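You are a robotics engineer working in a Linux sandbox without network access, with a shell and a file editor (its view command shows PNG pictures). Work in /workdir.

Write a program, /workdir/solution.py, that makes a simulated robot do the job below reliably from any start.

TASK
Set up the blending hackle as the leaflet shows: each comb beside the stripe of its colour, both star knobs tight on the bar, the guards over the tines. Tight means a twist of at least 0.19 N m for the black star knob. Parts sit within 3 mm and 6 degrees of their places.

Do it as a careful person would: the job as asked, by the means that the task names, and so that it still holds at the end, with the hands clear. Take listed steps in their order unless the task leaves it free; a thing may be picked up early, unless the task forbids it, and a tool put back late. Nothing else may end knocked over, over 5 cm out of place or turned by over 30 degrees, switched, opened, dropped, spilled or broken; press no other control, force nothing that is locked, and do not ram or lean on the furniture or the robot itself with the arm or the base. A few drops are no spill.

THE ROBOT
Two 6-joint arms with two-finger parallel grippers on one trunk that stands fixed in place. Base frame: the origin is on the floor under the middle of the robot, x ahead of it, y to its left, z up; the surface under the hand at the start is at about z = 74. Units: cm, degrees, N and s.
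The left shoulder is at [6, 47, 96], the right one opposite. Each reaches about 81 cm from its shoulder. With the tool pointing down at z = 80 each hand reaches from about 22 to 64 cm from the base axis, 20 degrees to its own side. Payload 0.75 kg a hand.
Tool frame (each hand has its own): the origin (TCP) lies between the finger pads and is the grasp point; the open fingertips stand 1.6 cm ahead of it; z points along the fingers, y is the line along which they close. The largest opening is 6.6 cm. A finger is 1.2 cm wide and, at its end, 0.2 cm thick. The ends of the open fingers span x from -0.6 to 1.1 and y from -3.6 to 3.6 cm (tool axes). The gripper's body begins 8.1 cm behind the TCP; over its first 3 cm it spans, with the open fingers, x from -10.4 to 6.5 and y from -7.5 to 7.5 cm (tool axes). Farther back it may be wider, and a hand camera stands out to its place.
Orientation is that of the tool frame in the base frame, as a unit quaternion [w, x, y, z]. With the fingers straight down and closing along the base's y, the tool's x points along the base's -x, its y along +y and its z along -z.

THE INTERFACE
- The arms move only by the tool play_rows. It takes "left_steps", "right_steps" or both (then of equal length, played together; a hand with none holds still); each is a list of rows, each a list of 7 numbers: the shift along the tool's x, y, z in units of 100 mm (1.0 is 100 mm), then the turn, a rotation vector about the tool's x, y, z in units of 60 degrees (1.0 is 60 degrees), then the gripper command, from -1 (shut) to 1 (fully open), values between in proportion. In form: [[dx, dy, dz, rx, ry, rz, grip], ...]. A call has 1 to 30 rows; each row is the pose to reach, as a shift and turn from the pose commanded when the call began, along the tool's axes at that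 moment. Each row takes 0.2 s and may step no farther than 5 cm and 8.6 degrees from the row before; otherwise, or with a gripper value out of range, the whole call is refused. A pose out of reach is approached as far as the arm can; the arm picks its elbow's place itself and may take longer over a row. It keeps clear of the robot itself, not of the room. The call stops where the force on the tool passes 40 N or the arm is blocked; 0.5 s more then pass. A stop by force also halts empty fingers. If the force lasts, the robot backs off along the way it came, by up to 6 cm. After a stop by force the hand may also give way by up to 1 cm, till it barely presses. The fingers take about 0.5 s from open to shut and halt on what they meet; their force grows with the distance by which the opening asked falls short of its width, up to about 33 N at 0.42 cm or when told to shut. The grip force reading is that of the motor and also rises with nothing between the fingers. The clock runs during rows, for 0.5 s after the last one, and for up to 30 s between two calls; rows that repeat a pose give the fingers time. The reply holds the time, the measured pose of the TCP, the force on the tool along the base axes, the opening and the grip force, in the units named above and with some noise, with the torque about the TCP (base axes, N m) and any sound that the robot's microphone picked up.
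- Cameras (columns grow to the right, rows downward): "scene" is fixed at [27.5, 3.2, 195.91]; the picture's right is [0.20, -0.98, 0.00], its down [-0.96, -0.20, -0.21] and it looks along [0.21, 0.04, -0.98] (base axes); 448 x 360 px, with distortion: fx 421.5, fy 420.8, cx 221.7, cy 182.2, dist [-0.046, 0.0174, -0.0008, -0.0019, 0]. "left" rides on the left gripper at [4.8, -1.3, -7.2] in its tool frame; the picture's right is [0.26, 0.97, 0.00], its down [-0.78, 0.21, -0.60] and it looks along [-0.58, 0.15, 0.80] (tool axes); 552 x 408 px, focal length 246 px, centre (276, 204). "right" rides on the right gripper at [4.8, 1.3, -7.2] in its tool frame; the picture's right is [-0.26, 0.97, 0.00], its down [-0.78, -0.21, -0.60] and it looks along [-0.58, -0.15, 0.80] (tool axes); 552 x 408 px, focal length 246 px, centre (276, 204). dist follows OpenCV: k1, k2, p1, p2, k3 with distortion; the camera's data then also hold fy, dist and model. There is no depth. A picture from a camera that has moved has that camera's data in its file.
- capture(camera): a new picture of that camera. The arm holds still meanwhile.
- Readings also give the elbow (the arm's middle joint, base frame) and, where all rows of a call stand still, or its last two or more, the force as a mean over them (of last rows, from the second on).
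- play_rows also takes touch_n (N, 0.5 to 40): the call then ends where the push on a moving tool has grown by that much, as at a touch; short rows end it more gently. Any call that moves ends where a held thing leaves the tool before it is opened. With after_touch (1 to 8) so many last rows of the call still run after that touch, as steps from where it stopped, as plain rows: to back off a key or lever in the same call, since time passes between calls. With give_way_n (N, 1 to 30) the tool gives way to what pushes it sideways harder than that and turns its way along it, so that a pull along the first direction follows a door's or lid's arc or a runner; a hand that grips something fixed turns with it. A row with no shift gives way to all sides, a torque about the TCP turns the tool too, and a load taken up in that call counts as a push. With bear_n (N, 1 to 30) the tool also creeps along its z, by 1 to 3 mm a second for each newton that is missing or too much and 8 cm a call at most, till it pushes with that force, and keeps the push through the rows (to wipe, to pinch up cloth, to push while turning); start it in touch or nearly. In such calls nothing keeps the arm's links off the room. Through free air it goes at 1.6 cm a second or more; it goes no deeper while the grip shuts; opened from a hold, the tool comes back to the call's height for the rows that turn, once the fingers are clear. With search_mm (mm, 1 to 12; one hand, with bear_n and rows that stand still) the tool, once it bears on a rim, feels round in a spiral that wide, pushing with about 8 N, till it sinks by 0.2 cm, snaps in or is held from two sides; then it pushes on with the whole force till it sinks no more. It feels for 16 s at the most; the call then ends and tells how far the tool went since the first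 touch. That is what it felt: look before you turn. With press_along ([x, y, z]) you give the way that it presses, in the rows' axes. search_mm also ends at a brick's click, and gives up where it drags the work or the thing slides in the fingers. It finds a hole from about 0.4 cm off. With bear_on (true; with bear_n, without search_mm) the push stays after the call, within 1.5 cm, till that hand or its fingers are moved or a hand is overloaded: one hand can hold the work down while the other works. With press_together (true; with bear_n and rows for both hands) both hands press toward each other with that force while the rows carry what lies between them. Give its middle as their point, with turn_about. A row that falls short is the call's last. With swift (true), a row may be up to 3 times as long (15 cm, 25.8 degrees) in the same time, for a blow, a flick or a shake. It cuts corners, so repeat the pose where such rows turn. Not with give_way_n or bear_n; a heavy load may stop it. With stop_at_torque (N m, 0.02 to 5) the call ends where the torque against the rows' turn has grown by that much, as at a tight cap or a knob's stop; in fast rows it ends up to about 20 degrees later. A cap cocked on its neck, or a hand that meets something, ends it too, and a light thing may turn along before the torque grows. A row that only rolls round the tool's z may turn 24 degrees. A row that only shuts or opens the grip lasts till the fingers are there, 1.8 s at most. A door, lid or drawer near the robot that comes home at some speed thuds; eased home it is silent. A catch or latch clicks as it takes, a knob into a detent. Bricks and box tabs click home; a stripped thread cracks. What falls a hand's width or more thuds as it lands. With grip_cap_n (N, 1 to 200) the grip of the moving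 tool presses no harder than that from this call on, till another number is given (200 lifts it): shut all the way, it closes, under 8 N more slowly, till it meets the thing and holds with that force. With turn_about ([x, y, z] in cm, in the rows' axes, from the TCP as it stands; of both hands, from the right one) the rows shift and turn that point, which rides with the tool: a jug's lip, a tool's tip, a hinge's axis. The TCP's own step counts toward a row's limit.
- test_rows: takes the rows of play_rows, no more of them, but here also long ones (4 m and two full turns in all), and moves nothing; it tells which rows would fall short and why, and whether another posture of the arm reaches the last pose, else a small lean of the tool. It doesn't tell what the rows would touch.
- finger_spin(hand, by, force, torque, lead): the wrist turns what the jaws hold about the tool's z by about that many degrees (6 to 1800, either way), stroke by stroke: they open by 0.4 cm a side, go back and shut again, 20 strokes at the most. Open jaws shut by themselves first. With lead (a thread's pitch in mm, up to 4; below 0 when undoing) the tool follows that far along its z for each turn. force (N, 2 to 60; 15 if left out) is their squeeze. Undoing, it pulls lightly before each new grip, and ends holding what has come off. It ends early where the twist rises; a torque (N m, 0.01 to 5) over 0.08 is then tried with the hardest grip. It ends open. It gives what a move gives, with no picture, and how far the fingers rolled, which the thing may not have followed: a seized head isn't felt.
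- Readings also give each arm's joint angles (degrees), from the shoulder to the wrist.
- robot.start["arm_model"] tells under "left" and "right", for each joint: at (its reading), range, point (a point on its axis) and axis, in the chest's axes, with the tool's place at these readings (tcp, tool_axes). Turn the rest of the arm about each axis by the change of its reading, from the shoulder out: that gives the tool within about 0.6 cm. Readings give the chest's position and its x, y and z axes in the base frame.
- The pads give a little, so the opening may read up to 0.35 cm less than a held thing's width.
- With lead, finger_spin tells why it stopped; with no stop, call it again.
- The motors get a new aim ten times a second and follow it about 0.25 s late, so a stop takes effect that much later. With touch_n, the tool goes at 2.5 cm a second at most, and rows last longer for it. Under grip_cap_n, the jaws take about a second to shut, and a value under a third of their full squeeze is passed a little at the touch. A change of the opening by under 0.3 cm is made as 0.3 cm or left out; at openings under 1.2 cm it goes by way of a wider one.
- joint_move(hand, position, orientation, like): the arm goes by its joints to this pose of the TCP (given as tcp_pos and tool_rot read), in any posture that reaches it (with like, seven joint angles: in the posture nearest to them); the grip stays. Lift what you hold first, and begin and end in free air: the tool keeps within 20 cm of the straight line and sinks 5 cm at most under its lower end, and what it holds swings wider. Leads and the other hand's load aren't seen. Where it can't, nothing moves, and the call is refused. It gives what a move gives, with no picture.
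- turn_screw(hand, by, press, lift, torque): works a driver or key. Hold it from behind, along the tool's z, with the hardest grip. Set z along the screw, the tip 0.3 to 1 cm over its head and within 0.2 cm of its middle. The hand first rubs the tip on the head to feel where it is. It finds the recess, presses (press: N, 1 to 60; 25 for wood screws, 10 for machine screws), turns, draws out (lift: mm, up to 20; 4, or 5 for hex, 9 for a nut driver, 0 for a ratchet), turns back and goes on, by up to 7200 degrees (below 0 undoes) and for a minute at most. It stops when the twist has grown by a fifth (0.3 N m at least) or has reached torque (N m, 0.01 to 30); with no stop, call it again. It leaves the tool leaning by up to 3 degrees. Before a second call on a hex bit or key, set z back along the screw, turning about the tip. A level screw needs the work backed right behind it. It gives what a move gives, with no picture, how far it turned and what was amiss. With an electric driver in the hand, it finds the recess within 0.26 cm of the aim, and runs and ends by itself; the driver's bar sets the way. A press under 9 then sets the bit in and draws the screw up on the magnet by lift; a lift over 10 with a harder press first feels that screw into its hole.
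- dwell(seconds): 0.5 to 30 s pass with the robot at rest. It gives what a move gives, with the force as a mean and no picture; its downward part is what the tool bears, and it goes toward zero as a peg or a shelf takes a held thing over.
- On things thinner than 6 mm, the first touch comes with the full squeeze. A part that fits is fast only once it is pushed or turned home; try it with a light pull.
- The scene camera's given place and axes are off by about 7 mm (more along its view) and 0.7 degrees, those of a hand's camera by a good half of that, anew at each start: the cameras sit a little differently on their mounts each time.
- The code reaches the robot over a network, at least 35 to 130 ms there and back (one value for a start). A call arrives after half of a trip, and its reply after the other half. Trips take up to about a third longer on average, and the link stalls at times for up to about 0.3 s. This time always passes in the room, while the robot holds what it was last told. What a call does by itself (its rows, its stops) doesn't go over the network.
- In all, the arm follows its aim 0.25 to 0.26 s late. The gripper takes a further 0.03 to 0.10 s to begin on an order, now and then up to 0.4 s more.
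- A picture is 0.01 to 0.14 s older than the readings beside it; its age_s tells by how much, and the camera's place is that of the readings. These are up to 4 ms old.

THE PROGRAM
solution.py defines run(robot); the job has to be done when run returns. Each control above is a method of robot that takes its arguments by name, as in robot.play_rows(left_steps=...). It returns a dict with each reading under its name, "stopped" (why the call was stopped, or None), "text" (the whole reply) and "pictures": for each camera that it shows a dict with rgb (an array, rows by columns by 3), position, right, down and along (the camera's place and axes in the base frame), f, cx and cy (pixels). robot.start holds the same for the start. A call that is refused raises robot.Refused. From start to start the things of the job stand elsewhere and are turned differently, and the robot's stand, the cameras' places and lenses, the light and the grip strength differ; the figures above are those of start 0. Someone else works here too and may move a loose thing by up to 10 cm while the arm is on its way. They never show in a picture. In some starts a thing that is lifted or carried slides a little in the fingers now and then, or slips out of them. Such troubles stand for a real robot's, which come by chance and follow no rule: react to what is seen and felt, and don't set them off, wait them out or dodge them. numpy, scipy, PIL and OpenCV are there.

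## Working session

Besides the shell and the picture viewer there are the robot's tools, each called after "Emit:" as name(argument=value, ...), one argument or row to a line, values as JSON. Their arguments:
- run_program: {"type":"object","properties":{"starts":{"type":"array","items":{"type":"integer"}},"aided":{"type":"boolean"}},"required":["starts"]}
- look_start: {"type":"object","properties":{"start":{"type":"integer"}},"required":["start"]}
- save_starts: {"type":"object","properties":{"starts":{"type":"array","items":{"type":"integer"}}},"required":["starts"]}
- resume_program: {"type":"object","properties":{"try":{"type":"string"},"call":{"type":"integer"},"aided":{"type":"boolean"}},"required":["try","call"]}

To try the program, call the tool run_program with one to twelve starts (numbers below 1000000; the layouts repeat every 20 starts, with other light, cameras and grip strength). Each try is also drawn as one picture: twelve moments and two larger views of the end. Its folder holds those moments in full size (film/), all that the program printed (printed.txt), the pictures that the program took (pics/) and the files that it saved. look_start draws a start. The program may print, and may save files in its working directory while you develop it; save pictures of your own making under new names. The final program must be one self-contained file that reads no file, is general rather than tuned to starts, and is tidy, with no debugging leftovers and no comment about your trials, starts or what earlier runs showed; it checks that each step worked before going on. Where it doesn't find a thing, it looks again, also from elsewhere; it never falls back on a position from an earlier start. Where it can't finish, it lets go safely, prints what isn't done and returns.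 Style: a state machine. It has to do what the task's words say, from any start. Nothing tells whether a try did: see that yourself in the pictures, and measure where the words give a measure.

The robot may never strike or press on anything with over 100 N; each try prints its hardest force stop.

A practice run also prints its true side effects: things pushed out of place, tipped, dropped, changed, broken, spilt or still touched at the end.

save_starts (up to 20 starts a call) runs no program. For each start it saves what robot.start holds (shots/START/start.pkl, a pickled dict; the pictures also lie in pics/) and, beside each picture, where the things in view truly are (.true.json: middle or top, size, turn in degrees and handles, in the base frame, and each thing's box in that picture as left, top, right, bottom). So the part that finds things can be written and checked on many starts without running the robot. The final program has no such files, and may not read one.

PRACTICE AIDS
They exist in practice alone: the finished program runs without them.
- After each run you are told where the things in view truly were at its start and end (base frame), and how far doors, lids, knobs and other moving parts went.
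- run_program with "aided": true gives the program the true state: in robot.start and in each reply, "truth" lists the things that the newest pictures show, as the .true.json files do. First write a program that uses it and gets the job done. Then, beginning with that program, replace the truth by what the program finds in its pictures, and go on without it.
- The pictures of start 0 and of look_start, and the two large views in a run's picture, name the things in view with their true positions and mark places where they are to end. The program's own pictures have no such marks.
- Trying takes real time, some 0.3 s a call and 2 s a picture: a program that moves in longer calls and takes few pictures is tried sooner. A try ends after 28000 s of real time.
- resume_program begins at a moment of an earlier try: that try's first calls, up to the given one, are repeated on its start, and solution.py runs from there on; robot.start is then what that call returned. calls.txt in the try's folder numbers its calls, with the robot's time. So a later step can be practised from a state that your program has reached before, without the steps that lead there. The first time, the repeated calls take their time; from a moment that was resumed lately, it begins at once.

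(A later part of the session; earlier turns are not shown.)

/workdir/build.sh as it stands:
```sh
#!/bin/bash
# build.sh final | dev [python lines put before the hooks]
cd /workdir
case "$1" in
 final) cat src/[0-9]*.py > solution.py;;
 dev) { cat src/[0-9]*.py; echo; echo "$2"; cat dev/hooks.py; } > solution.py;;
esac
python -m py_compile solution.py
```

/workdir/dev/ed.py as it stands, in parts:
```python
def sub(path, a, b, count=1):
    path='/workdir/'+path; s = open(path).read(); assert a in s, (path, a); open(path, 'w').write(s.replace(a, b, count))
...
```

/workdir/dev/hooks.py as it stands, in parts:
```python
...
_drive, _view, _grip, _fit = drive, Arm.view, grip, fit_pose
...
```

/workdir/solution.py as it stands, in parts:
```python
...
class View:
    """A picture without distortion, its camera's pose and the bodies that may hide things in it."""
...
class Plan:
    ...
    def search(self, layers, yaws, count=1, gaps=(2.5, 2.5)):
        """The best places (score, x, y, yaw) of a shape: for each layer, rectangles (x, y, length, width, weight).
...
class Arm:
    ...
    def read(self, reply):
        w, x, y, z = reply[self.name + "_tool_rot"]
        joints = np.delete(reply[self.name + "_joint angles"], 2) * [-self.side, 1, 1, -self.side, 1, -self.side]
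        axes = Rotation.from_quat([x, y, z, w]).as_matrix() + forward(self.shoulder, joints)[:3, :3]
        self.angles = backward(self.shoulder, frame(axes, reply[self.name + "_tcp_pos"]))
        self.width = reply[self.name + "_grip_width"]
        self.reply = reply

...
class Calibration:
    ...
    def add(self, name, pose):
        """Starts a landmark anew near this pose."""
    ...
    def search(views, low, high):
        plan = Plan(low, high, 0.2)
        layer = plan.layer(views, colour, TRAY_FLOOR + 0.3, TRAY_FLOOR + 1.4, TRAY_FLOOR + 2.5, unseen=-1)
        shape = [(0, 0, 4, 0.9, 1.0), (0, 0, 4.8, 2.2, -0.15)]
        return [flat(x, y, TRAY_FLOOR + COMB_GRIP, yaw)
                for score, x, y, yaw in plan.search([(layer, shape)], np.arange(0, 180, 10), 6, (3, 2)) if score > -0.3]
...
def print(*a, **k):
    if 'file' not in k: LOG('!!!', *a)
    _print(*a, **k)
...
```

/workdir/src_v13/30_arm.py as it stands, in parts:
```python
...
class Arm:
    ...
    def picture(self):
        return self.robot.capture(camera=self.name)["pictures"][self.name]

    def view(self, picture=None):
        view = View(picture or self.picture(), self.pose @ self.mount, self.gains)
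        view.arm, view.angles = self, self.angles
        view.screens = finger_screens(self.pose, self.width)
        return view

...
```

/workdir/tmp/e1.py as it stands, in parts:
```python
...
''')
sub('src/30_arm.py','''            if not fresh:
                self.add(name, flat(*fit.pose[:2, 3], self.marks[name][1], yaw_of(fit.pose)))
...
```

```bash
cd /workdir && ./build.sh final && wc solution.py && head -32 solution.py && python - <<'E'
import ast,re,collections,io,tokenize
s=open('solution.py').read(); t=ast.parse(s)
names=collections.Counter(tok.string for tok in tokenize.generate_tokens(io.StringIO(s).readline) if tok.type==tokenize.NAME)
defs=set()
for n in ast.walk(t):
    if isinstance(n,(ast.FunctionDef,ast.ClassDef)): defs.add(n.name)
    if isinstance(n,ast.Name) and isinstance(n.ctx,ast.Store): defs.add(n.id)
    if isinstance(n,ast.Attribute) and isinstance(n.ctx,ast.Store): defs.add(n.attr)
    if isinstance(n,(ast.Import,ast.ImportFrom)): defs|={a.asname or a.name for a in n.names}
print('used once:',sorted(d for d in defs if names[d]<2))
for f in ast.walk(t):
    if isinstance(f,ast.FunctionDef):
        used={n.id for n in ast.walk(f) if isinstance(n,ast.Name) and isinstance(n.ctx,ast.Load)}
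        un=[a.arg for a in f.args.args if a.arg not in used and a.arg!='self']+[n.id for n in ast.walk(f) if isinstance(n,ast.Name) and isinstance(n.ctx,ast.Store) and n.id not in used and n.id!='_']
        if un: print('unused in',f.name,un)
print('long',[i for i,l in enumerate(s.split('\n')) if len(l)>120])
for i,l in enumerate(s.split('\n')):
    if re.search(r'open\(|pickle|truth|debug|TODO|sleep|imwrite|\.save|print\(|earlier|practice|start \d',l): print(i+1,l.strip()[:130])
E
```

```text
  2536  16039 130544 solution.py
"""Sets up the blending hackle in the leaflet's order: blue combs, red combs, bar, star knobs, guards.

The hand cameras find each thing by fitting its edges, and so also correct the arms' readings. The block is drawn
to where both arms reach it. Each part is looked at before it is taken, in the fingers, and once it is in its place.
The state machine is the class Job at the end.
"""

import contextlib
import enum
import itertools

import cv2
import numpy as np
from scipy import ndimage
from scipy.spatial import ConvexHull
from scipy.spatial.transform import Rotation

# ------------------------------------------------------------------ geometry (cm, degrees)


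def shift(x=0.0, y=0.0, z=0.0):
    pose = np.eye(4)
    pose[:3, 3] = x, y, z
    return pose


def turn(x=0.0, y=0.0, z=0.0):
    pose = np.eye(4)
    pose[:3, :3] = cv2.Rodrigues(np.radians([x, y, z]))[0]
    return pose


used once: ['adjust', 'calibrate', 'choose', 'drag', 'finish', 'inspect', 'stage', 'tighten', 'tow']
unused in reconsider ['view', 'guess', 'screens']
long []
2082 print(f"{state.name.lower()}: {trouble}")
2099 print(f"calibrate: the {arm.name} camera does not show its fingers")
2531 print("Not done: " + ", ".join(left) if left else "The hackle is set up.")
```

```bash
cd /workdir && grep -n "\.view(" src/*.py | grep -v "view()" ; grep -n "Arm.view\|_view\b\|_view(" dev/hooks.py | cut -c1-220; grep -n "TRIALS" src/*.py dev/hooks.py | cut -c1-100; grep -o "#.*" solution.py | grep -v -- "-----" | cut -c1-130
```

```text
30:_drive, _view, _grip, _fit = drive, Arm.view, grip, fit_pose
38:    v = _view(s, picture); v.n = s.robot.n; v.width = s.width
58:Arm.view = _view2
src/70_hands.py:6:TRIALS = np.r_[np.zeros((3, 2)), ring(0.1, 0, 4)[:, :2], ring(0.18, 0, 4, 45)[:, :
src/70_hands.py:394:        for attempt, (x, y) in enumerate(TRIALS):
# How far, in pixels, the rounds of a fit look for edges.
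# whose camera it is, that arm's joints, and the block as seen here
# N m a degree
# within these the hand keeps off the table; above zero the camera is on the low side
# How far the terms of an arm's error model may stray: base, flange, joint zeros, waves of the big joints, links.
# what it holds; how that lies in it now, and did at first
# a stop by force halts the fingers too
# either the landmark was moved, or the arm's model is wrong
# The block's frame: origin in the middle of its top, x along it, the blue stripe towards +y.
# A comb's frame: origin between the tines where the fingertips take it, x along the row of tines.
# The frames of the bar, a guard and a knob: origin in the middle of the top, x along the part or through a lobe.
# how far under its top the slot ends, and its weight acts
# the turn about its upright that leaves it the same
# the turns about its upright from which the fingers take it
# how much wider than it the fingers open to let go
# the turns that take it from upright to the ways in which it lies once it has toppled
# the share of its edges that has to be found, in a survey and from before it
# the share for a fitted one to count as still there
# a toppled knob shows few clear edges
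# How high over the table its two ends may lie.
# against its neighbours a comb shows few edges
# Where the parts belong, in the block's frame and in the leaflet's order.
# how often a guard was adjusted, or the bar put ready
# how far past its place it is best pushed, to either side
# things are put no farther than this behind the table's edge
# the front edge of the robot's own stand, with a margin
# the table's front edge, and its right end
# its long edges fit anywhere along it
# the ground is bare once these have been moved
# a hand and what it holds clear everything above this height
# of the fingers; leaning away from the tines keeps them off these
# a knob is turned from this far before the block's axis to this far past it
# how far from their middles these are held
# how far behind the block's middle the hands pass things to each other
# cm of a step; how far from the pulled stud the block pivots
# later pulls keep off the limits, so that they are still possible in their turn
# a hand looks at a part from this far before its grasp
# offsets from a seat, in turn
# How a part may have slid in the fingers: the share of its edges under which that is tried, its drops, its swings.
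# the tool poses in which the fingers did not get a part
# it has caught in its seat after all
# N m, over the twist that a knob is to have: at first, and for fingers that slip before that
# so many strokes have to meet it
# over its seat: on top of the stud, and on the thread's start
# the fingers turn a knob by its lobes, and keep well off the bar
# a knob that is seen no higher over its seat may be on the bar
# over its seat: on top of the tines, and nearly down on them
# the fingers take a guard on its side in a tray from above the tray's rim and ribs
# the fingers move a hanging guard by its top, and so keep off the other one
# a guard that is farther off lengthwise, or rolled more, is adjusted
# this far from its shoulder a hand still reaches the table upright
# of the part that is next by the leaflet
# the knobs that are on their studs and not tight yet
# -- the block
# A nearly straight arm feels its own friction as a large force, so the hand leans till the elbow is bent.
# -- the parts
# -- the end
```

```bash
cd /workdir && sed -i 's/TRIALS/NUDGES/' src/70_hands.py && python - <<'E'
import sys; sys.path.insert(0,'dev')
from ed import *
sub('src/30_arm.py','''    def view(self, picture=None):
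        view = View(picture or self.picture(), self.pose @ self.mount, self.gains)''','''    def view(self):
        view = View(self.picture(), self.pose @ self.mount, self.gains)''')
sub('dev/hooks.py','v = _view(s, picture)','v = _view(s)')
E
cp -r src src_v14; ./build.sh final && python -c "import solution; print(solution.run, len(solution.NUDGES))"; md5sum solution.py; rm -f runs/047_*/replies.pkl
```

```text
<function run at 0x7fbb3eaed9e0> 11
1c1ff4513069ff0a53e361de15465d67  solution.py
```

Emit:
run_program(
  starts=[900,901,902,903,904,905,906,907,908,909,910,911],
)

```text
start 900: the program ran to its end; ended at 1531 s after 835 calls; force stops 0; side effects: none; picture: runs/050_start900/film.png
truly, at the start (base frame, cm): hackle block middle [55.4, -0.4, 76.8], turned -6.0 degrees; fine blue comb middle [67.7, 37.7, 79.2], turned 63.0 degrees; fine blue comb middle [56.2, 35.3, 79.2], turned 127.0 degrees; fine blue comb middle [43.9, 28.5, 79.2], turned -96.0 degrees; fine blue comb middle [65.0, 26.8, 79.2], turned -91.0 degrees; coarse red comb middle [62.3, 35.0, 79.2], turned -95.0 degrees; coarse red comb middle [49.0, 38.6, 79.2], turned -115.0 degrees; coarse red comb middle [49.7, 28.7, 79.2], turned 145.0 degrees; coarse red comb middle [40.4, 36.9, 79.2], turned 72.0 degrees; clamp bar middle [53.8, -22.5, 75.9], turned -8.0 degrees; tine guard middle [53.0, -28.5, 76.6], turned -8.0 degrees; tine guard middle [51.6, -32.9, 76.6], turned -8.0 degrees; black star knob middle [37.7, -40.5, 75.5], turned 33.0 degrees; black star knob middle [43.0, -37.0, 75.5], turned -30.0 degrees; hackle bar tray middle [52.6, -30.9, 74.6], turned -98.0 degrees
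truly, at the end (base frame, cm): hackle block middle [38.2, 2.4, 76.8], turned -90.0 degrees; fine blue comb middle [40.0, 4.6, 81.0], turned -90.0 degrees; fine blue comb middle [40.0, 0.1, 81.0], turned 90.0 degrees; fine blue comb middle [39.9, -4.3, 81.0], turned -90.0 degrees; fine blue comb middle [39.9, 9.1, 81.0], turned -90.0 degrees; coarse red comb middle [36.5, 9.1, 81.0], turned -90.0 degrees; coarse red comb middle [36.6, 0.1, 81.0], turned 90.0 degrees; coarse red comb middle [36.6, 4.6, 81.0], turned 90.0 degrees; coarse red comb middle [36.5, -4.3, 81.0], turned 90.0 degrees; clamp bar middle [38.2, 2.3, 78.2], turned 90.0 degrees; tine guard middle [36.5, 2.3, 85.0], turned 90.0 degrees; tine guard middle [40.0, 2.4, 85.0], turned 90.0 degrees; black star knob middle [38.3, -9.8, 79.7], turned -157.0 degrees; black star knob middle [38.2, 14.6, 79.7], turned -124.0 degrees; hackle bar tray middle [52.6, -30.9, 74.6], turned -98.0 degrees; hackle comb tray middle [53.5, 35.4, 74.6], turned -94.0 degrees
The hackle is set up.

start 901: the program ran to its end; ended at 1490 s after 759 calls; force stops 0; side effects: none; picture: runs/050_start901/film.png
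truly, at the start (base frame, cm): hackle block middle [45.2, 0.8, 76.8], turned -137.0 degrees; fine blue comb middle [54.6, 41.1, 79.2], turned 21.0 degrees; fine blue comb middle [48.9, 32.5, 79.2], turned -44.0 degrees; fine blue comb middle [30.5, 27.4, 79.2], turned -58.0 degrees; fine blue comb middle [56.2, 25.0, 79.2], turned 85.0 degrees; coarse red comb middle [54.5, 36.6, 79.2], turned -12.0 degrees; coarse red comb middle [39.3, 40.9, 79.2], turned -106.0 degrees; coarse red comb middle [36.6, 25.2, 79.2], turned 107.0 degrees; coarse red comb middle [30.2, 37.0, 79.2], turned 38.0 degrees; clamp bar middle [43.7, -24.5, 75.9], turned -7.0 degrees; tine guard middle [43.0, -30.5, 76.6], turned -7.0 degrees; tine guard middle [42.4, -36.0, 76.6], turned -7.0 degrees; black star knob middle [33.6, -38.9, 75.5], turned 44.0 degrees; black star knob middle [38.3, -41.3, 75.5], turned 30.0 degrees; hackle comb tray middle [43.2, 33.7, 74.6], turned -86.0 degrees; hackle bar tray middle [42.7, -33.0, 74.6], turned -97.0 degrees
truly, at the end (base frame, cm): hackle block middle [36.7, 1.4, 76.8], turned -107.0 degrees; fine blue comb middle [39.0, 3.0, 81.0], turned -107.0 degrees; fine blue comb middle [37.7, -1.3, 81.0], turned -107.0 degrees; fine blue comb middle [36.4, -5.6, 81.0], turned -107.0 degrees; fine blue comb middle [40.3, 7.4, 81.0], turned 73.0 degrees; coarse red comb middle [37.1, 8.3, 81.0], turned -107.0 degrees; coarse red comb middle [34.5, -0.3, 81.0], turned -107.0 degrees; coarse red comb middle [35.8, 4.0, 81.0], turned 73.0 degrees; coarse red comb middle [33.1, -4.6, 81.0], turned -107.0 degrees; clamp bar middle [36.7, 1.4, 78.2], turned 73.0 degrees; tine guard middle [35.1, 1.9, 85.0], turned 73.0 degrees; tine guard middle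 [38.3, 0.9, 85.0], turned 73.0 degrees; black star knob middle [40.3, 13.1, 79.7], turned -118.0 degrees; black star knob middle [33.1, -10.3, 79.7], turned 85.0 degrees; hackle bar tray middle [42.7, -33.0, 74.6], turned -97.0 degrees; hackle comb tray middle [43.2, 33.7, 74.6], turned -86.0 degrees
The hackle is set up.

start 902: the program ran to its end; ended at 1779 s after 982 calls; force stops 0; side effects: none; picture: runs/050_start902/film.png
truly, at the start (base frame, cm): hackle block middle [54.4, 2.8, 76.8], turned -165.0 degrees; fine blue comb middle [63.6, 38.5, 79.2], turned 171.0 degrees; fine blue comb middle [57.7, 26.6, 79.2], turned 125.0 degrees; fine blue comb middle [50.0, 18.6, 79.2], turned -3.0 degrees; fine blue comb middle [67.4, 18.6, 79.2], turned -82.0 degrees; coarse red comb middle [64.0, 27.6, 79.2], turned -92.0 degrees; coarse red comb middle [55.6, 34.9, 79.2], turned -170.0 degrees; coarse red comb middle [62.6, 19.5, 79.2], turned -12.0 degrees; coarse red comb middle [50.6, 29.8, 79.2], turned -21.0 degrees; clamp bar middle [57.0, -26.8, 75.9], turned -13.0 degrees; tine guard middle [62.7, -32.0, 76.5], turned 170.0 degrees; tine guard middle [54.4, -38.0, 76.6], turned -13.0 degrees; black star knob middle [40.4, -39.8, 75.5], turned -103.0 degrees; black star knob middle [58.0, -43.8, 75.5], turned -23.0 degrees; hackle bar tray middle [55.1, -35.1, 74.6], turned -103.0 degrees; hackle comb tray middle [53.2, 26.9, 74.6], turned -87.0 degrees
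truly, at the end (base frame, cm): hackle block middle [41.2, -3.2, 76.8], turned -88.0 degrees; fine blue comb middle [42.8, -0.9, 81.0], turned 93.0 degrees; fine blue comb middle [43.0, -5.4, 81.0], turned 93.0 degrees; fine blue comb middle [43.2, -9.9, 81.0], turned -88.0 degrees; fine blue comb middle [42.6, 3.6, 81.0], turned -88.0 degrees; coarse red comb middle [39.4, -1.0, 81.0], turned -87.0 degrees; coarse red comb middle [39.6, -5.5, 81.0], turned 93.0 degrees; coarse red comb middle [39.2, 3.4, 81.0], turned -87.0 degrees; coarse red comb middle [39.8, -10.0, 81.0], turned -87.0 degrees; clamp bar middle [41.3, -3.2, 78.2], turned 93.0 degrees; tine guard middle [39.5, -3.4, 85.0], turned -87.0 degrees; tine guard middle [42.9, -3.0, 85.0], turned 92.0 degrees; black star knob middle [40.6, 9.0, 79.7], turned -169.0 degrees; black star knob middle [41.7, -15.4, 79.7], turned 32.0 degrees; hackle comb tray middle [53.2, 26.9, 74.6], turned -87.0 degrees; hackle bar tray middle [55.1, -35.1, 74.6], turned -103.0 degrees
choose: no blue comb is to be seen
The hackle is set up.

start 903: the program ran to its end; ended at 1533 s after 817 calls; force stops 0; side effects: none; picture: runs/050_start903/film.png
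truly, at the start (base frame, cm): hackle block middle [52.0, 1.3, 76.8], turned -85.0 degrees; fine blue comb middle [55.2, 37.2, 79.2], turned -17.0 degrees; fine blue comb middle [45.2, 33.7, 79.2], turned -66.0 degrees; fine blue comb middle [33.8, 32.9, 79.2], turned -41.0 degrees; fine blue comb middle [53.7, 26.3, 79.2], turned 175.0 degrees; coarse red comb middle [54.5, 32.7, 79.2], turned 154.0 degrees; coarse red comb middle [51.2, 42.1, 79.2], turned 2.0 degrees; coarse red comb middle [44.1, 27.8, 79.2], turned -67.0 degrees; coarse red comb middle [36.3, 37.8, 79.2], turned 77.0 degrees; clamp bar middle [50.7, -24.8, 75.9], turned 2.0 degrees; tine guard middle [50.9, -30.8, 76.6], turned 2.0 degrees; tine guard middle [51.0, -36.3, 76.6], turned 2.0 degrees; black star knob middle [35.8, -42.4, 75.5], turned 25.0 degrees; hackle comb tray middle [48.1, 34.5, 74.6], turned -100.0 degrees
truly, at the end (base frame, cm): hackle block middle [41.6, 0.9, 76.8], turned -91.0 degrees; fine blue comb middle [43.4, 3.1, 81.0], turned -91.0 degrees; fine blue comb middle [43.3, -5.9, 81.0], turned -90.0 degrees; fine blue comb middle [43.3, -1.4, 81.0], turned -91.0 degrees; fine blue comb middle [43.4, 7.6, 81.0], turned 89.0 degrees; coarse red comb middle [40.0, 7.6, 81.0], turned 89.0 degrees; coarse red comb middle [39.9, 3.1, 81.0], turned -91.0 degrees; coarse red comb middle [39.9, -1.4, 81.0], turned -91.0 degrees; coarse red comb middle [39.9, -5.8, 81.0], turned 90.0 degrees; clamp bar middle [41.6, 0.8, 78.2], turned 90.0 degrees; tine guard middle [39.9, 0.8, 85.0], turned 89.0 degrees; tine guard middle [43.4, 0.9, 85.0], turned 89.0 degrees; black star knob middle [41.8, 13.1, 79.7], turned -54.0 degrees; black star knob middle [41.5, -11.3, 79.7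], turned -3.0 degrees; hackle comb tray middle [48.1, 34.5, 74.6], turned -100.0 degrees; hackle bar tray middle [51.0, -33.3, 74.6], turned -88.0 degrees
The hackle is set up.

start 904: the program ran to its end; ended at 1508 s after 887 calls; force stops 0; side effects: none; picture: runs/050_start904/film.png
truly, at the start (base frame, cm): hackle block middle [51.9, 5.7, 76.8], turned -14.0 degrees; fine blue comb middle [55.2, 43.0, 79.2], turned -180.0 degrees; fine blue comb middle [50.7, 35.3, 79.2], turned -119.0 degrees; fine blue comb middle [32.5, 29.4, 79.2], turned 96.0 degrees; fine blue comb middle [60.4, 24.7, 79.2], turned -18.0 degrees; coarse red comb middle [59.1, 30.0, 79.2], turned -44.0 degrees; coarse red comb middle [40.7, 40.1, 79.2], turned -163.0 degrees; coarse red comb middle [41.6, 24.5, 79.2], turned 84.0 degrees; coarse red comb middle [35.0, 35.3, 79.2], turned 89.0 degrees; clamp bar middle [52.7, -23.1, 75.9], turned 11.0 degrees; tine guard middle [49.2, -31.1, 76.6], turned -6.0 degrees; tine guard middle [43.5, -35.9, 76.5], turned 178.0 degrees; black star knob middle [34.4, -47.6, 75.3], turned -178.0 degrees; black star knob middle [45.5, -42.6, 75.5], turned -156.0 degrees; hackle comb tray middle [46.7, 32.1, 74.6], turned -93.0 degrees
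truly, at the end (base frame, cm): hackle block middle [36.4, 1.4, 76.8], turned -81.0 degrees; fine blue comb middle [37.7, 3.9, 81.0], turned 99.0 degrees; fine blue comb middle [38.4, -0.6, 81.0], turned 99.0 degrees; fine blue comb middle [39.1, -5.0, 81.0], turned 99.0 degrees; fine blue comb middle [37.0, 8.3, 81.0], turned -81.0 degrees; coarse red comb middle [33.7, 7.9, 81.0], turned -81.0 degrees; coarse red comb middle [35.1, -1.1, 81.0], turned 99.0 degrees; coarse red comb middle [34.4, 3.4, 81.0], turned 99.0 degrees; coarse red comb middle [35.8, -5.6, 81.0], turned 99.0 degrees; clamp bar middle [36.4, 1.5, 78.2], turned 99.0 degrees; tine guard middle [34.7, 1.1, 85.0], turned 99.0 degrees; tine guard middle [38.1, 1.7, 85.0], turned -81.0 degrees; black star knob middle [38.3, -10.6, 79.7], turned -178.0 degrees; black star knob middle [34.5, 13.5, 79.7], turned 149.0 degrees; hackle comb tray middle [46.7, 32.1, 74.6], turned -93.0 degrees; hackle bar tray middle [49.0, -33.6, 74.6], turned -96.0 degrees
knob: the knob lies otherwise than it seemed
stage: the right arm was stopped: stopped in row 4 (right hand): the held thing left the tool; the commanded pose is now the measured one
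stage: the knob lies otherwise than it seemed
The hackle is set up.

start 905: the program ran to its end; ended at 1508 s after 771 calls; force stops 0; side effects: none; picture: runs/050_start905/film.png
truly, at the start (base frame, cm): hackle block middle [53.7, -2.6, 76.8], turned -175.0 degrees; fine blue comb middle [58.6, 42.0, 79.2], turned -163.0 degrees; fine blue comb middle [52.6, 32.1, 79.2], turned 109.0 degrees; fine blue comb middle [36.8, 24.7, 79.2], turned 14.0 degrees; fine blue comb middle [60.8, 23.5, 79.2], turned -12.0 degrees; coarse red comb middle [62.0, 33.9, 79.2], turned -103.0 degrees; coarse red comb middle [49.7, 40.6, 79.2], turned -96.0 degrees; coarse red comb middle [47.3, 25.8, 79.2], turned -100.0 degrees; coarse red comb middle [43.7, 30.0, 79.2], turned -63.0 degrees; clamp bar middle [48.3, -27.7, 75.9], turned -1.0 degrees; tine guard middle [48.2, -33.7, 76.6], turned -1.0 degrees; tine guard middle [48.1, -39.2, 76.6], turned -1.0 degrees; black star knob middle [35.0, -40.8, 75.5], turned 125.0 degrees; black star knob middle [43.9, -43.1, 75.5], turned 34.0 degrees; hackle bar tray middle [48.2, -36.2, 74.6], turned -91.0 degrees
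truly, at the end (base frame, cm): hackle block middle [38.2, 1.0, 76.8], turned -104.0 degrees; fine blue comb middle [40.4, 2.8, 81.0], turned 75.0 degrees; fine blue comb middle [39.3, -1.6, 81.0], turned 76.0 degrees; fine blue comb middle [38.2, -6.0, 81.0], turned -105.0 degrees; fine blue comb middle [41.5, 7.1, 81.0], turned -104.0 degrees; coarse red comb middle [38.3, 8.0, 81.0], turned -104.0 degrees; coarse red comb middle [36.0, -0.7, 81.0], turned -104.0 degrees; coarse red comb middle [37.1, 3.6, 81.0], turned -104.0 degrees; coarse red comb middle [34.9, -5.1, 81.0], turned -105.0 degrees; clamp bar middle [38.3, 1.1, 78.2], turned 76.0 degrees; tine guard middle [36.6, 1.4, 85.0], turned 75.0 degrees; tine guard middle [39.8, 0.6, 85.0], turned 75.0 degrees; black star knob middle [41.2, 12.9, 79.7], turned -55.0 degrees; black star knob middle [35.2, -10.8, 79.7], turned 5.0 degrees; hackle bar tray middle [48.2, -36.2, 74.6], turned -91.0 degrees; hackle comb tray middle [48.5, 33.2, 74.6], turned -99.0 degrees
The hackle is set up.

start 906: the program ran to its end; ended at 1473 s after 802 calls; force stops 0; side effects: none; picture: runs/050_start906/film.png
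truly, at the start (base frame, cm): hackle block middle [46.6, -3.1, 76.8], turned -148.0 degrees; fine blue comb middle [53.3, 36.3, 79.2], turned 31.0 degrees; fine blue comb middle [43.1, 33.5, 79.2], turned -99.0 degrees; fine blue comb middle [39.4, 30.8, 79.2], turned -103.0 degrees; fine blue comb middle [53.4, 25.8, 79.2], turned -121.0 degrees; coarse red comb middle [54.6, 31.1, 79.2], turned -38.0 degrees; coarse red comb middle [47.5, 43.4, 79.2], turned 27.0 degrees; coarse red comb middle [44.6, 24.4, 79.2], turned 173.0 degrees; coarse red comb middle [28.9, 35.8, 79.2], turned 114.0 degrees; clamp bar middle [51.2, -26.3, 75.9], turned -16.0 degrees; tine guard middle [45.1, -32.0, 76.6], turned -9.0 degrees; tine guard middle [44.3, -37.5, 76.6], turned -9.0 degrees; black star knob middle [37.5, -45.0, 75.5], turned -47.0 degrees; black star knob middle [42.4, -43.3, 75.5], turned -99.0 degrees; hackle bar tray middle [44.7, -34.5, 74.6], turned -99.0 degrees; hackle comb tray middle [43.1, 33.5, 74.6], turned -100.0 degrees
truly, at the end (base frame, cm): hackle block middle [34.7, 0.0, 76.8], turned -105.0 degrees; fine blue comb middle [36.9, 1.7, 81.0], turned -105.0 degrees; fine blue comb middle [35.7, -2.7, 81.0], turned -105.0 degrees; fine blue comb middle [34.6, -7.0, 81.0], turned 74.0 degrees; fine blue comb middle [38.1, 6.0, 81.0], turned -105.0 degrees; coarse red comb middle [34.8, 6.9, 81.0], turned -105.0 degrees; coarse red comb middle [32.5, -1.7, 81.0], turned -105.0 degrees; coarse red comb middle [33.7, 2.6, 81.0], turned 75.0 degrees; coarse red comb middle [31.3, -6.1, 81.0], turned 75.0 degrees; clamp bar middle [34.8, 0.0, 78.2], turned 75.0 degrees; tine guard middle [33.0, 0.3, 85.0], turned 74.0 degrees; tine guard middle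 [36.3, -0.5, 85.0], turned 75.0 degrees; black star knob middle [37.9, 11.8, 79.7], turned -52.0 degrees; black star knob middle [31.5, -11.8, 79.7], turned -54.0 degrees; hackle comb tray middle [43.1, 33.5, 74.6], turned -100.0 degrees; hackle bar tray middle [44.7, -34.5, 74.6], turned -99.0 degrees
guard: the right arm was stopped: stopped in row 5 (right hand): the held thing left the tool; the commanded pose is now the measured one
The hackle is set up.

start 907: the program ran to its end; ended at 1695 s after 894 calls; force stops 3, the hardest at 40 N; side effects: none; picture: runs/050_start907/film.png
truly, at the start (base frame, cm): hackle block middle [51.4, 6.8, 76.8], turned 168.0 degrees; fine blue comb middle [56.8, 44.2, 79.2], turned -3.0 degrees; fine blue comb middle [53.0, 32.8, 79.2], turned -138.0 degrees; fine blue comb middle [36.5, 26.0, 79.2], turned -50.0 degrees; fine blue comb middle [61.8, 27.9, 79.2], turned 60.0 degrees; coarse red comb middle [56.0, 38.0, 79.2], turned 31.0 degrees; coarse red comb middle [49.8, 41.5, 79.2], turned 12.0 degrees; coarse red comb middle [46.3, 29.1, 79.2], turned -2.0 degrees; coarse red comb middle [43.1, 38.8, 79.2], turned -1.0 degrees; clamp bar middle [49.1, -12.9, 74.6], turned 156.0 degrees; tine guard middle [47.7, -32.1, 76.6], turned -1.0 degrees; tine guard middle [47.6, -37.6, 76.6], turned -1.0 degrees; black star knob middle [34.3, -39.5, 75.5], turned 114.0 degrees; black star knob middle [41.7, -41.4, 75.5], turned 102.0 degrees; hackle bar tray middle [47.6, -34.6, 74.6], turned -91.0 degrees; hackle comb tray middle [47.7, 35.1, 74.6], turned -95.0 degrees
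truly, at the end (base frame, cm): hackle block middle [36.6, -1.3, 76.8], turned 102.0 degrees; fine blue comb middle [34.5, 0.5, 81.0], turned -78.0 degrees; fine blue comb middle [35.4, -3.8, 81.0], turned 102.0 degrees; fine blue comb middle [36.4, -8.3, 81.0], turned -78.0 degrees; fine blue comb middle [33.6, 5.0, 81.0], turned -78.0 degrees; coarse red comb middle [36.9, 5.6, 81.0], turned -78.0 degrees; coarse red comb middle [37.9, 1.2, 81.0], turned -78.0 degrees; coarse red comb middle [38.7, -3.1, 81.0], turned -78.0 degrees; coarse red comb middle [39.7, -7.6, 81.0], turned -78.0 degrees; clamp bar middle [36.7, -1.3, 78.2], turned -78.0 degrees; tine guard middle [35.0, -1.7, 85.0], turned 102.0 degrees; tine guard middle [38.3, -1.0, 85.0], turned 102.0 degrees; black star knob middle [34.1, 10.6, 79.7], turned -112.0 degrees; black star knob middle [39.2, -13.3, 79.7], turned 112.0 degrees; hackle bar tray middle [47.6, -34.6, 74.6], turned -91.0 degrees; hackle comb tray middle [47.7, 35.1, 74.6], turned -95.0 degrees
stage: the knob is not where it was
The hackle is set up.

start 908: the program ran to its end; ended at 1931 s after 1046 calls; force stops 1, the hardest at 40 N; side effects: none; picture: runs/050_start908/film.png
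truly, at the start (base frame, cm): hackle block middle [53.6, -5.8, 76.8], turned 3.0 degrees; fine blue comb middle [67.8, 33.2, 79.2], turned -132.0 degrees; fine blue comb middle [49.4, 28.3, 79.2], turned -177.0 degrees; fine blue comb middle [39.5, 18.9, 79.2], turned -71.0 degrees; fine blue comb middle [60.4, 20.8, 79.2], turned -140.0 degrees; coarse red comb middle [65.8, 28.8, 79.2], turned -173.0 degrees; coarse red comb middle [57.6, 32.4, 79.2], turned -45.0 degrees; coarse red comb middle [52.7, 22.8, 79.2], turned -146.0 degrees; coarse red comb middle [37.9, 31.3, 79.2], turned 80.0 degrees; clamp bar middle [53.3, -20.9, 75.9], turned -13.0 degrees; tine guard middle [56.6, -31.0, 76.6], turned -3.0 degrees; tine guard middle [56.3, -36.5, 76.6], turned -3.0 degrees; black star knob middle [42.5, -44.0, 75.5], turned -92.0 degrees; black star knob middle [50.9, -44.5, 75.5], turned -99.0 degrees
truly, at the end (base frame, cm): hackle block middle [39.0, -2.1, 76.8], turned -88.0 degrees; fine blue comb middle [40.6, 4.6, 81.0], turned 92.0 degrees; fine blue comb middle [40.8, -4.4, 81.0], turned 92.0 degrees; fine blue comb middle [40.9, -8.9, 81.0], turned -89.0 degrees; fine blue comb middle [40.7, 0.2, 81.0], turned 92.0 degrees; coarse red comb middle [37.1, 4.5, 81.0], turned 92.0 degrees; coarse red comb middle [37.2, 0.0, 81.0], turned -88.0 degrees; coarse red comb middle [37.4, -4.4, 81.0], turned 92.0 degrees; coarse red comb middle [37.5, -8.9, 81.0], turned 92.0 degrees; clamp bar middle [39.1, -2.2, 78.2], turned 92.0 degrees; tine guard middle [37.3, -2.3, 85.0], turned 91.0 degrees; tine guard middle [40.8, -2.1, 85.0], turned 91.0 degrees; black star knob middle [38.7, 10.0, 79.7], turned -53.0 degrees; black star knob middle [39.4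, -14.3, 79.7], turned 62.0 degrees; hackle comb tray middle [52.8, 27.8, 74.6], turned -96.0 degrees; hackle bar tray middle [56.4, -33.5, 74.6], turned -93.0 degrees
bar: the fingers can't get at the bar
tighten: the left arm was stopped: stopped in row 4 (left hand): the held thing left the tool; the commanded pose is now the measured one
The hackle is set up.

start 909: the program ran to its end; ended at 1525 s after 818 calls; force stops 0; side effects: none; picture: runs/050_start909/film.png
truly, at the start (base frame, cm): hackle block middle [42.4, 4.4, 76.8], turned -8.0 degrees; fine blue comb middle [57.4, 44.5, 79.2], turned 150.0 degrees; fine blue comb middle [47.4, 32.8, 79.2], turned -142.0 degrees; fine blue comb middle [29.3, 29.2, 79.2], turned 79.0 degrees; fine blue comb middle [50.3, 25.8, 79.2], turned -39.0 degrees; coarse red comb middle [53.2, 34.0, 79.2], turned 57.0 degrees; coarse red comb middle [46.4, 45.1, 79.2], turned 14.0 degrees; coarse red comb middle [35.2, 25.4, 79.2], turned -9.0 degrees; coarse red comb middle [32.4, 41.4, 79.2], turned -87.0 degrees; clamp bar middle [40.0, -25.2, 75.9], turned 0.0 degrees; tine guard middle [46.5, -32.8, 76.6], turned -2.0 degrees; tine guard middle [46.3, -38.3, 76.6], turned -2.0 degrees; black star knob middle [33.4, -44.2, 75.5], turned -69.0 degrees; black star knob middle [41.6, -42.9, 75.5], turned -32.0 degrees; hackle comb tray middle [43.9, 34.8, 74.6], turned -87.0 degrees; hackle leaflet middle [80.3, -0.1, 87.3], turned -77.0 degrees
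truly, at the end (base frame, cm): hackle block middle [35.2, -3.2, 76.8], turned -67.0 degrees; fine blue comb middle [34.1, 3.6, 81.0], turned 114.0 degrees; fine blue comb middle [39.4, -8.8, 81.0], turned 113.0 degrees; fine blue comb middle [35.9, -0.5, 81.0], turned -67.0 degrees; coarse red comb middle [30.9, 2.2, 81.0], turned -67.0 degrees; coarse red comb middle [32.7, -1.9, 81.0], turned -67.0 degrees; coarse red comb middle [34.6, -6.0, 81.0], turned -67.0 degrees; coarse red comb middle [36.3, -10.1, 81.0], turned -67.0 degrees; clamp bar middle [35.2, -3.2, 78.2], turned 113.0 degrees; tine guard middle [33.6, -3.9, 85.0], turned 113.0 degrees; tine guard middle [36.7, -2.6, 85.0], turned 114.0 degrees; black star knob middle [30.3, 7.9, 79.7], turned 167.0 degrees; black star knob middle [40.0, -14.4, 79.7], turned 8.0 degrees; hackle comb tray middle [43.9, 34.8, 74.6], turned -87.0 degrees; hackle bar tray middle [46.4, -35.3, 74.6], turned -92.0 degrees
The hackle is set up.

start 910: the program ran to its end; ended at 1641 s after 871 calls; force stops 0; side effects: none; picture: runs/050_start910/film.png
truly, at the start (base frame, cm): hackle block middle [56.8, -4.6, 76.8], turned 20.0 degrees; fine blue comb middle [58.3, 41.0, 79.2], turned -96.0 degrees; fine blue comb middle [51.2, 29.1, 79.2], turned -96.0 degrees; fine blue comb middle [39.5, 25.7, 79.2], turned 141.0 degrees; fine blue comb middle [63.1, 21.8, 79.2], turned -32.0 degrees; coarse red comb middle [66.2, 36.4, 79.2], turned 95.0 degrees; coarse red comb middle [48.1, 41.1, 79.2], turned 172.0 degrees; coarse red comb middle [55.6, 23.8, 79.2], turned -88.0 degrees; coarse red comb middle [39.2, 31.0, 79.2], turned -143.0 degrees; clamp bar middle [54.6, -24.2, 75.9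], turned -5.0 degrees; tine guard middle [54.1, -30.2, 76.6], turned -5.0 degrees; tine guard middle [53.7, -35.7, 76.6], turned -5.0 degrees; black star knob middle [47.2, -46.4, 75.1], turned -12.0 degrees; black star knob middle [59.5, -43.5, 75.5], turned 128.0 degrees; hackle comb tray middle [51.7, 32.0, 74.6], turned -93.0 degrees; hackle bar tray middle [53.9, -32.7, 74.6], turned -95.0 degrees
truly, at the end (base frame, cm): hackle block middle [38.4, -0.1, 76.8], turned -90.0 degrees; fine blue comb middle [40.2, 2.2, 81.0], turned -89.0 degrees; fine blue comb middle [40.2, -2.4, 81.0], turned -90.0 degrees; fine blue comb middle [40.1, -6.8, 81.0], turned 90.0 degrees; fine blue comb middle [40.2, 6.6, 81.0], turned -90.0 degrees; coarse red comb middle [36.7, 6.7, 81.0], turned 90.0 degrees; coarse red comb middle [36.8, -2.3, 81.0], turned 90.0 degrees; coarse red comb middle [36.8, 2.2, 81.0], turned -90.0 degrees; coarse red comb middle [36.8, -6.9, 81.0], turned 90.0 degrees; clamp bar middle [38.5, -0.1, 78.2], turned 90.0 degrees; tine guard middle [36.8, -0.1, 85.0], turned 90.0 degrees; tine guard middle [40.2, -0.1, 85.0], turned 90.0 degrees; black star knob middle [38.4, 12.1, 79.7], turned -59.0 degrees; black star knob middle [38.5, -12.3, 79.7], turned -92.0 degrees; hackle comb tray middle [51.7, 31.9, 74.6], turned -93.0 degrees; hackle bar tray middle [53.9, -32.7, 74.6], turned -95.0 degrees
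stage: the knob lies otherwise than it seemed
The hackle is set up.

start 911: the program ran to its end; ended at 1479 s after 751 calls; force stops 0; side effects: none; picture: runs/050_start911/film.png
truly, at the start (base frame, cm): hackle block middle [41.7, -5.2, 76.8], turned -29.0 degrees; fine blue comb middle [51.2, 41.3, 79.2], turned 152.0 degrees; fine blue comb middle [41.4, 37.5, 79.2], turned 66.0 degrees; fine blue comb middle [36.9, 26.3, 79.2], turned 64.0 degrees; fine blue comb middle [51.3, 27.2, 79.2], turned 167.0 degrees; coarse red comb middle [48.5, 33.0, 79.2], turned 8.0 degrees; coarse red comb middle [38.1, 44.7, 79.2], turned 18.0 degrees; coarse red comb middle [45.5, 26.7, 79.2], turned 106.0 degrees; coarse red comb middle [31.6, 30.0, 79.2], turned -93.0 degrees; clamp bar middle [42.3, -26.5, 75.9], turned -5.0 degrees; tine guard middle [39.1, -32.5, 76.6], turned 1.0 degrees; tine guard middle [39.2, -38.0, 76.6], turned 1.0 degrees; black star knob middle [33.9, -46.0, 75.5], turned 120.0 degrees; black star knob middle [47.0, -42.4, 75.5], turned -111.0 degrees; hackle comb tray middle [38.9, 35.0, 74.6], turned -83.0 degrees; hackle bar tray middle [39.2, -35.0, 74.6], turned -89.0 degrees
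truly, at the end (base frame, cm): hackle block middle [36.9, -3.9, 76.8], turned -66.0 degrees; fine blue comb middle [37.6, -1.2, 81.0], turned 114.0 degrees; fine blue comb middle [41.3, -9.4, 81.0], turned -66.0 degrees; fine blue comb middle [35.8, 2.9, 81.0], turned 114.0 degrees; coarse red comb middle [32.6, 1.5, 81.0], turned -65.0 degrees; coarse red comb middle [36.3, -6.6, 81.0], turned -66.0 degrees; coarse red comb middle [34.4, -2.5, 81.0], turned 114.0 degrees; coarse red comb middle [38.1, -10.7, 81.0], turned -65.0 degrees; clamp bar middle [37.0, -3.8, 78.2], turned 114.0 degrees; tine guard middle [35.4, -4.6, 85.0], turned 114.0 degrees; tine guard middle [38.5, -3.2, 85.0], turned 114.0 degrees; black star knob middle [31.9, 7.2, 79.7], turned 126.0 degrees; black star knob middle [41.9, -15.0, 79.7], turned -78.0 degrees; hackle bar tray middle [39.2, -35.0, 74.6], turned -89.0 degrees; hackle comb tray middle [38.9, 35.0, 74.6], turned -83.0 degrees
The hackle is set up.
```

```bash
cd /workdir; md5sum solution.py runs/050_start900/solution.py; ls runs/050_start908; ls runs/050_start908/film | tail -4; ls runs/050_start909/pics | tail -14 | tr '\n' ' '; echo; head -3 runs/050_start908/calls.txt | cut -c1-200; grep -i -c "torque" runs/050_*/calls.txt; grep -i "stop" runs/050_start908/calls.txt | cut -c1-200 | head -20
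```

```text
1c1ff4513069ff0a53e361de15465d67  solution.py
1c1ff4513069ff0a53e361de15465d67  runs/050_start900/solution.py
calls.txt
film
film.png
pics
printed.txt
solution.py
08_1098s.png
09_1355s.png
10_1590s.png
11_1931s.png
861_right.json 861_right.png 864_left.json 864_left.png 867_right.json 867_right.png 870_left.json 870_left.png 873_right.json 873_right.png 875_right.json 875_right.png 877_right.json 877_right.png 
1 4.0 s play_rows
2 5.0 s play_rows
3 5.0 s capture
runs/050_start900/calls.txt:0
runs/050_start901/calls.txt:0
runs/050_start902/calls.txt:0
runs/050_start903/calls.txt:0
runs/050_start904/calls.txt:0
runs/050_start905/calls.txt:0
runs/050_start906/calls.txt:0
runs/050_start907/calls.txt:0
runs/050_start908/calls.txt:0
runs/050_start909/calls.txt:0
runs/050_start910/calls.txt:0
runs/050_start911/calls.txt:0
```

View /workdir/runs/050_start909/film.png

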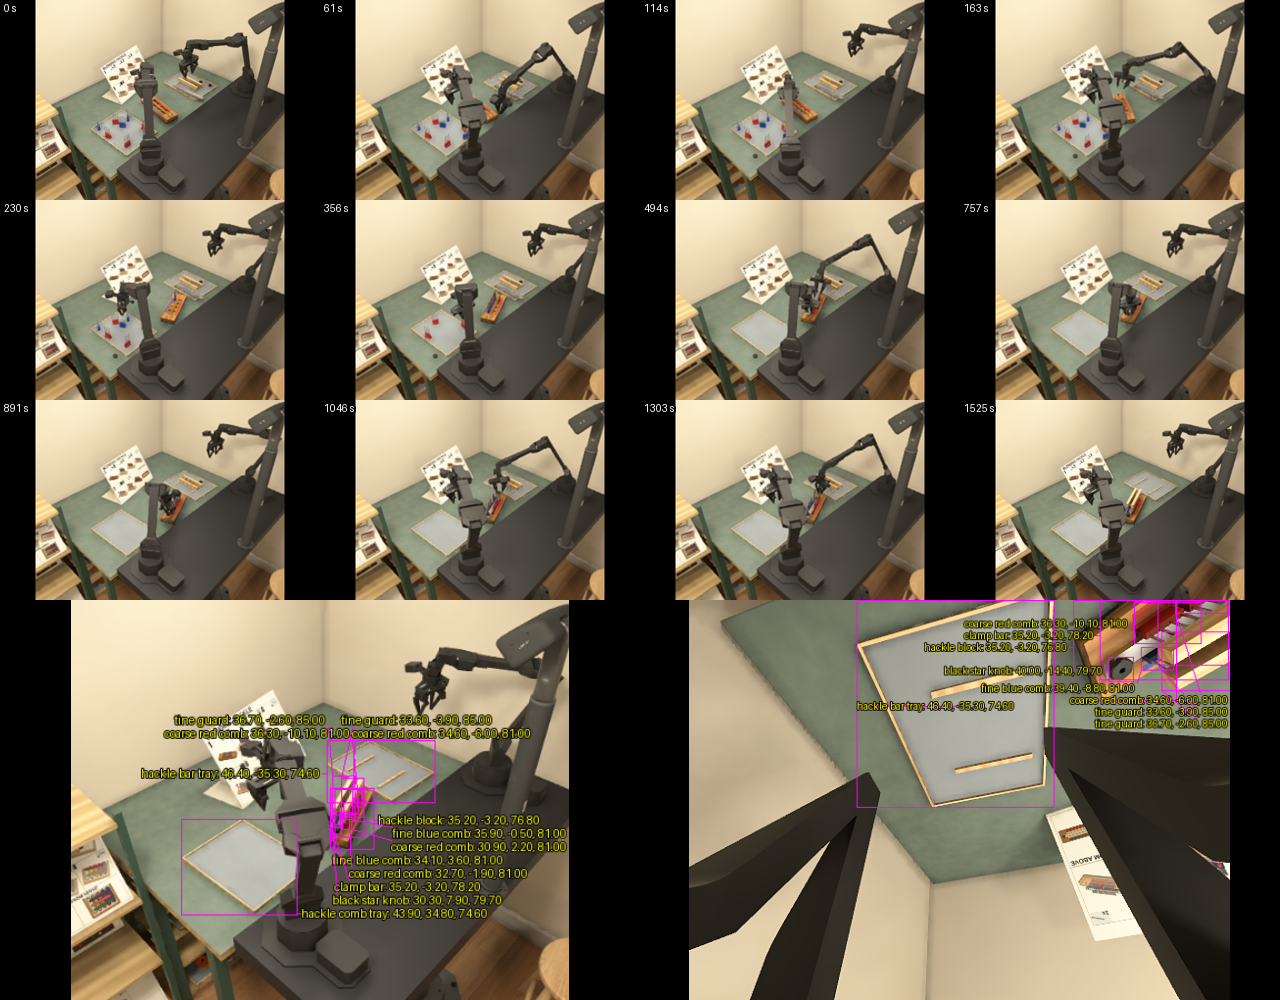

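```bash
cd /workdir && python - <<'E'
import glob,cv2,numpy as np,os
rows=[]
for s in (909,911):
    P=sorted(glob.glob(f'runs/050_start{s}/pics/*.png'),key=lambda p:int(os.path.basename(p).split('_')[0]))
    def blue(p):
        a=cv2.imread(p).astype(int); return ((a[...,0]>a[...,2]+25)&(a[...,0]>a[...,1]+15)).sum()
    n=len(P); pick=[max(P[int(n*.55):-25],key=blue),max(P[-10:],key=blue)]
    print(s,n,[os.path.basename(p) for p in pick],os.path.basename(P[-1]))
    rows.append(np.hstack([(255*(cv2.imread(p)/255.)**.75).astype(np.uint8) for p in pick]))
cv2.imwrite('tmp/final_blue.png',np.vstack(rows))
E
```

```text
909 205 ['596_right.png', '867_right.png'] 877_right.png
911 187 ['574_right.png', '799_right.png'] 810_right.png
```

View /workdir/tmp/final_blue.png

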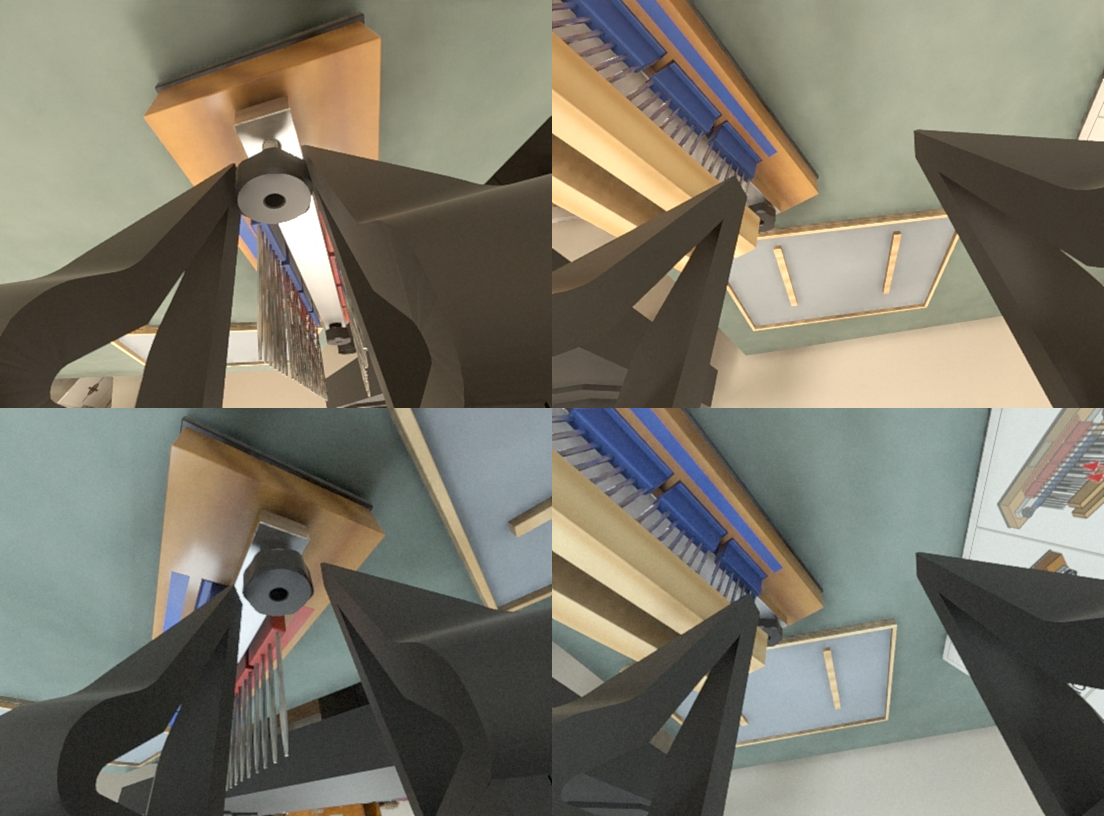

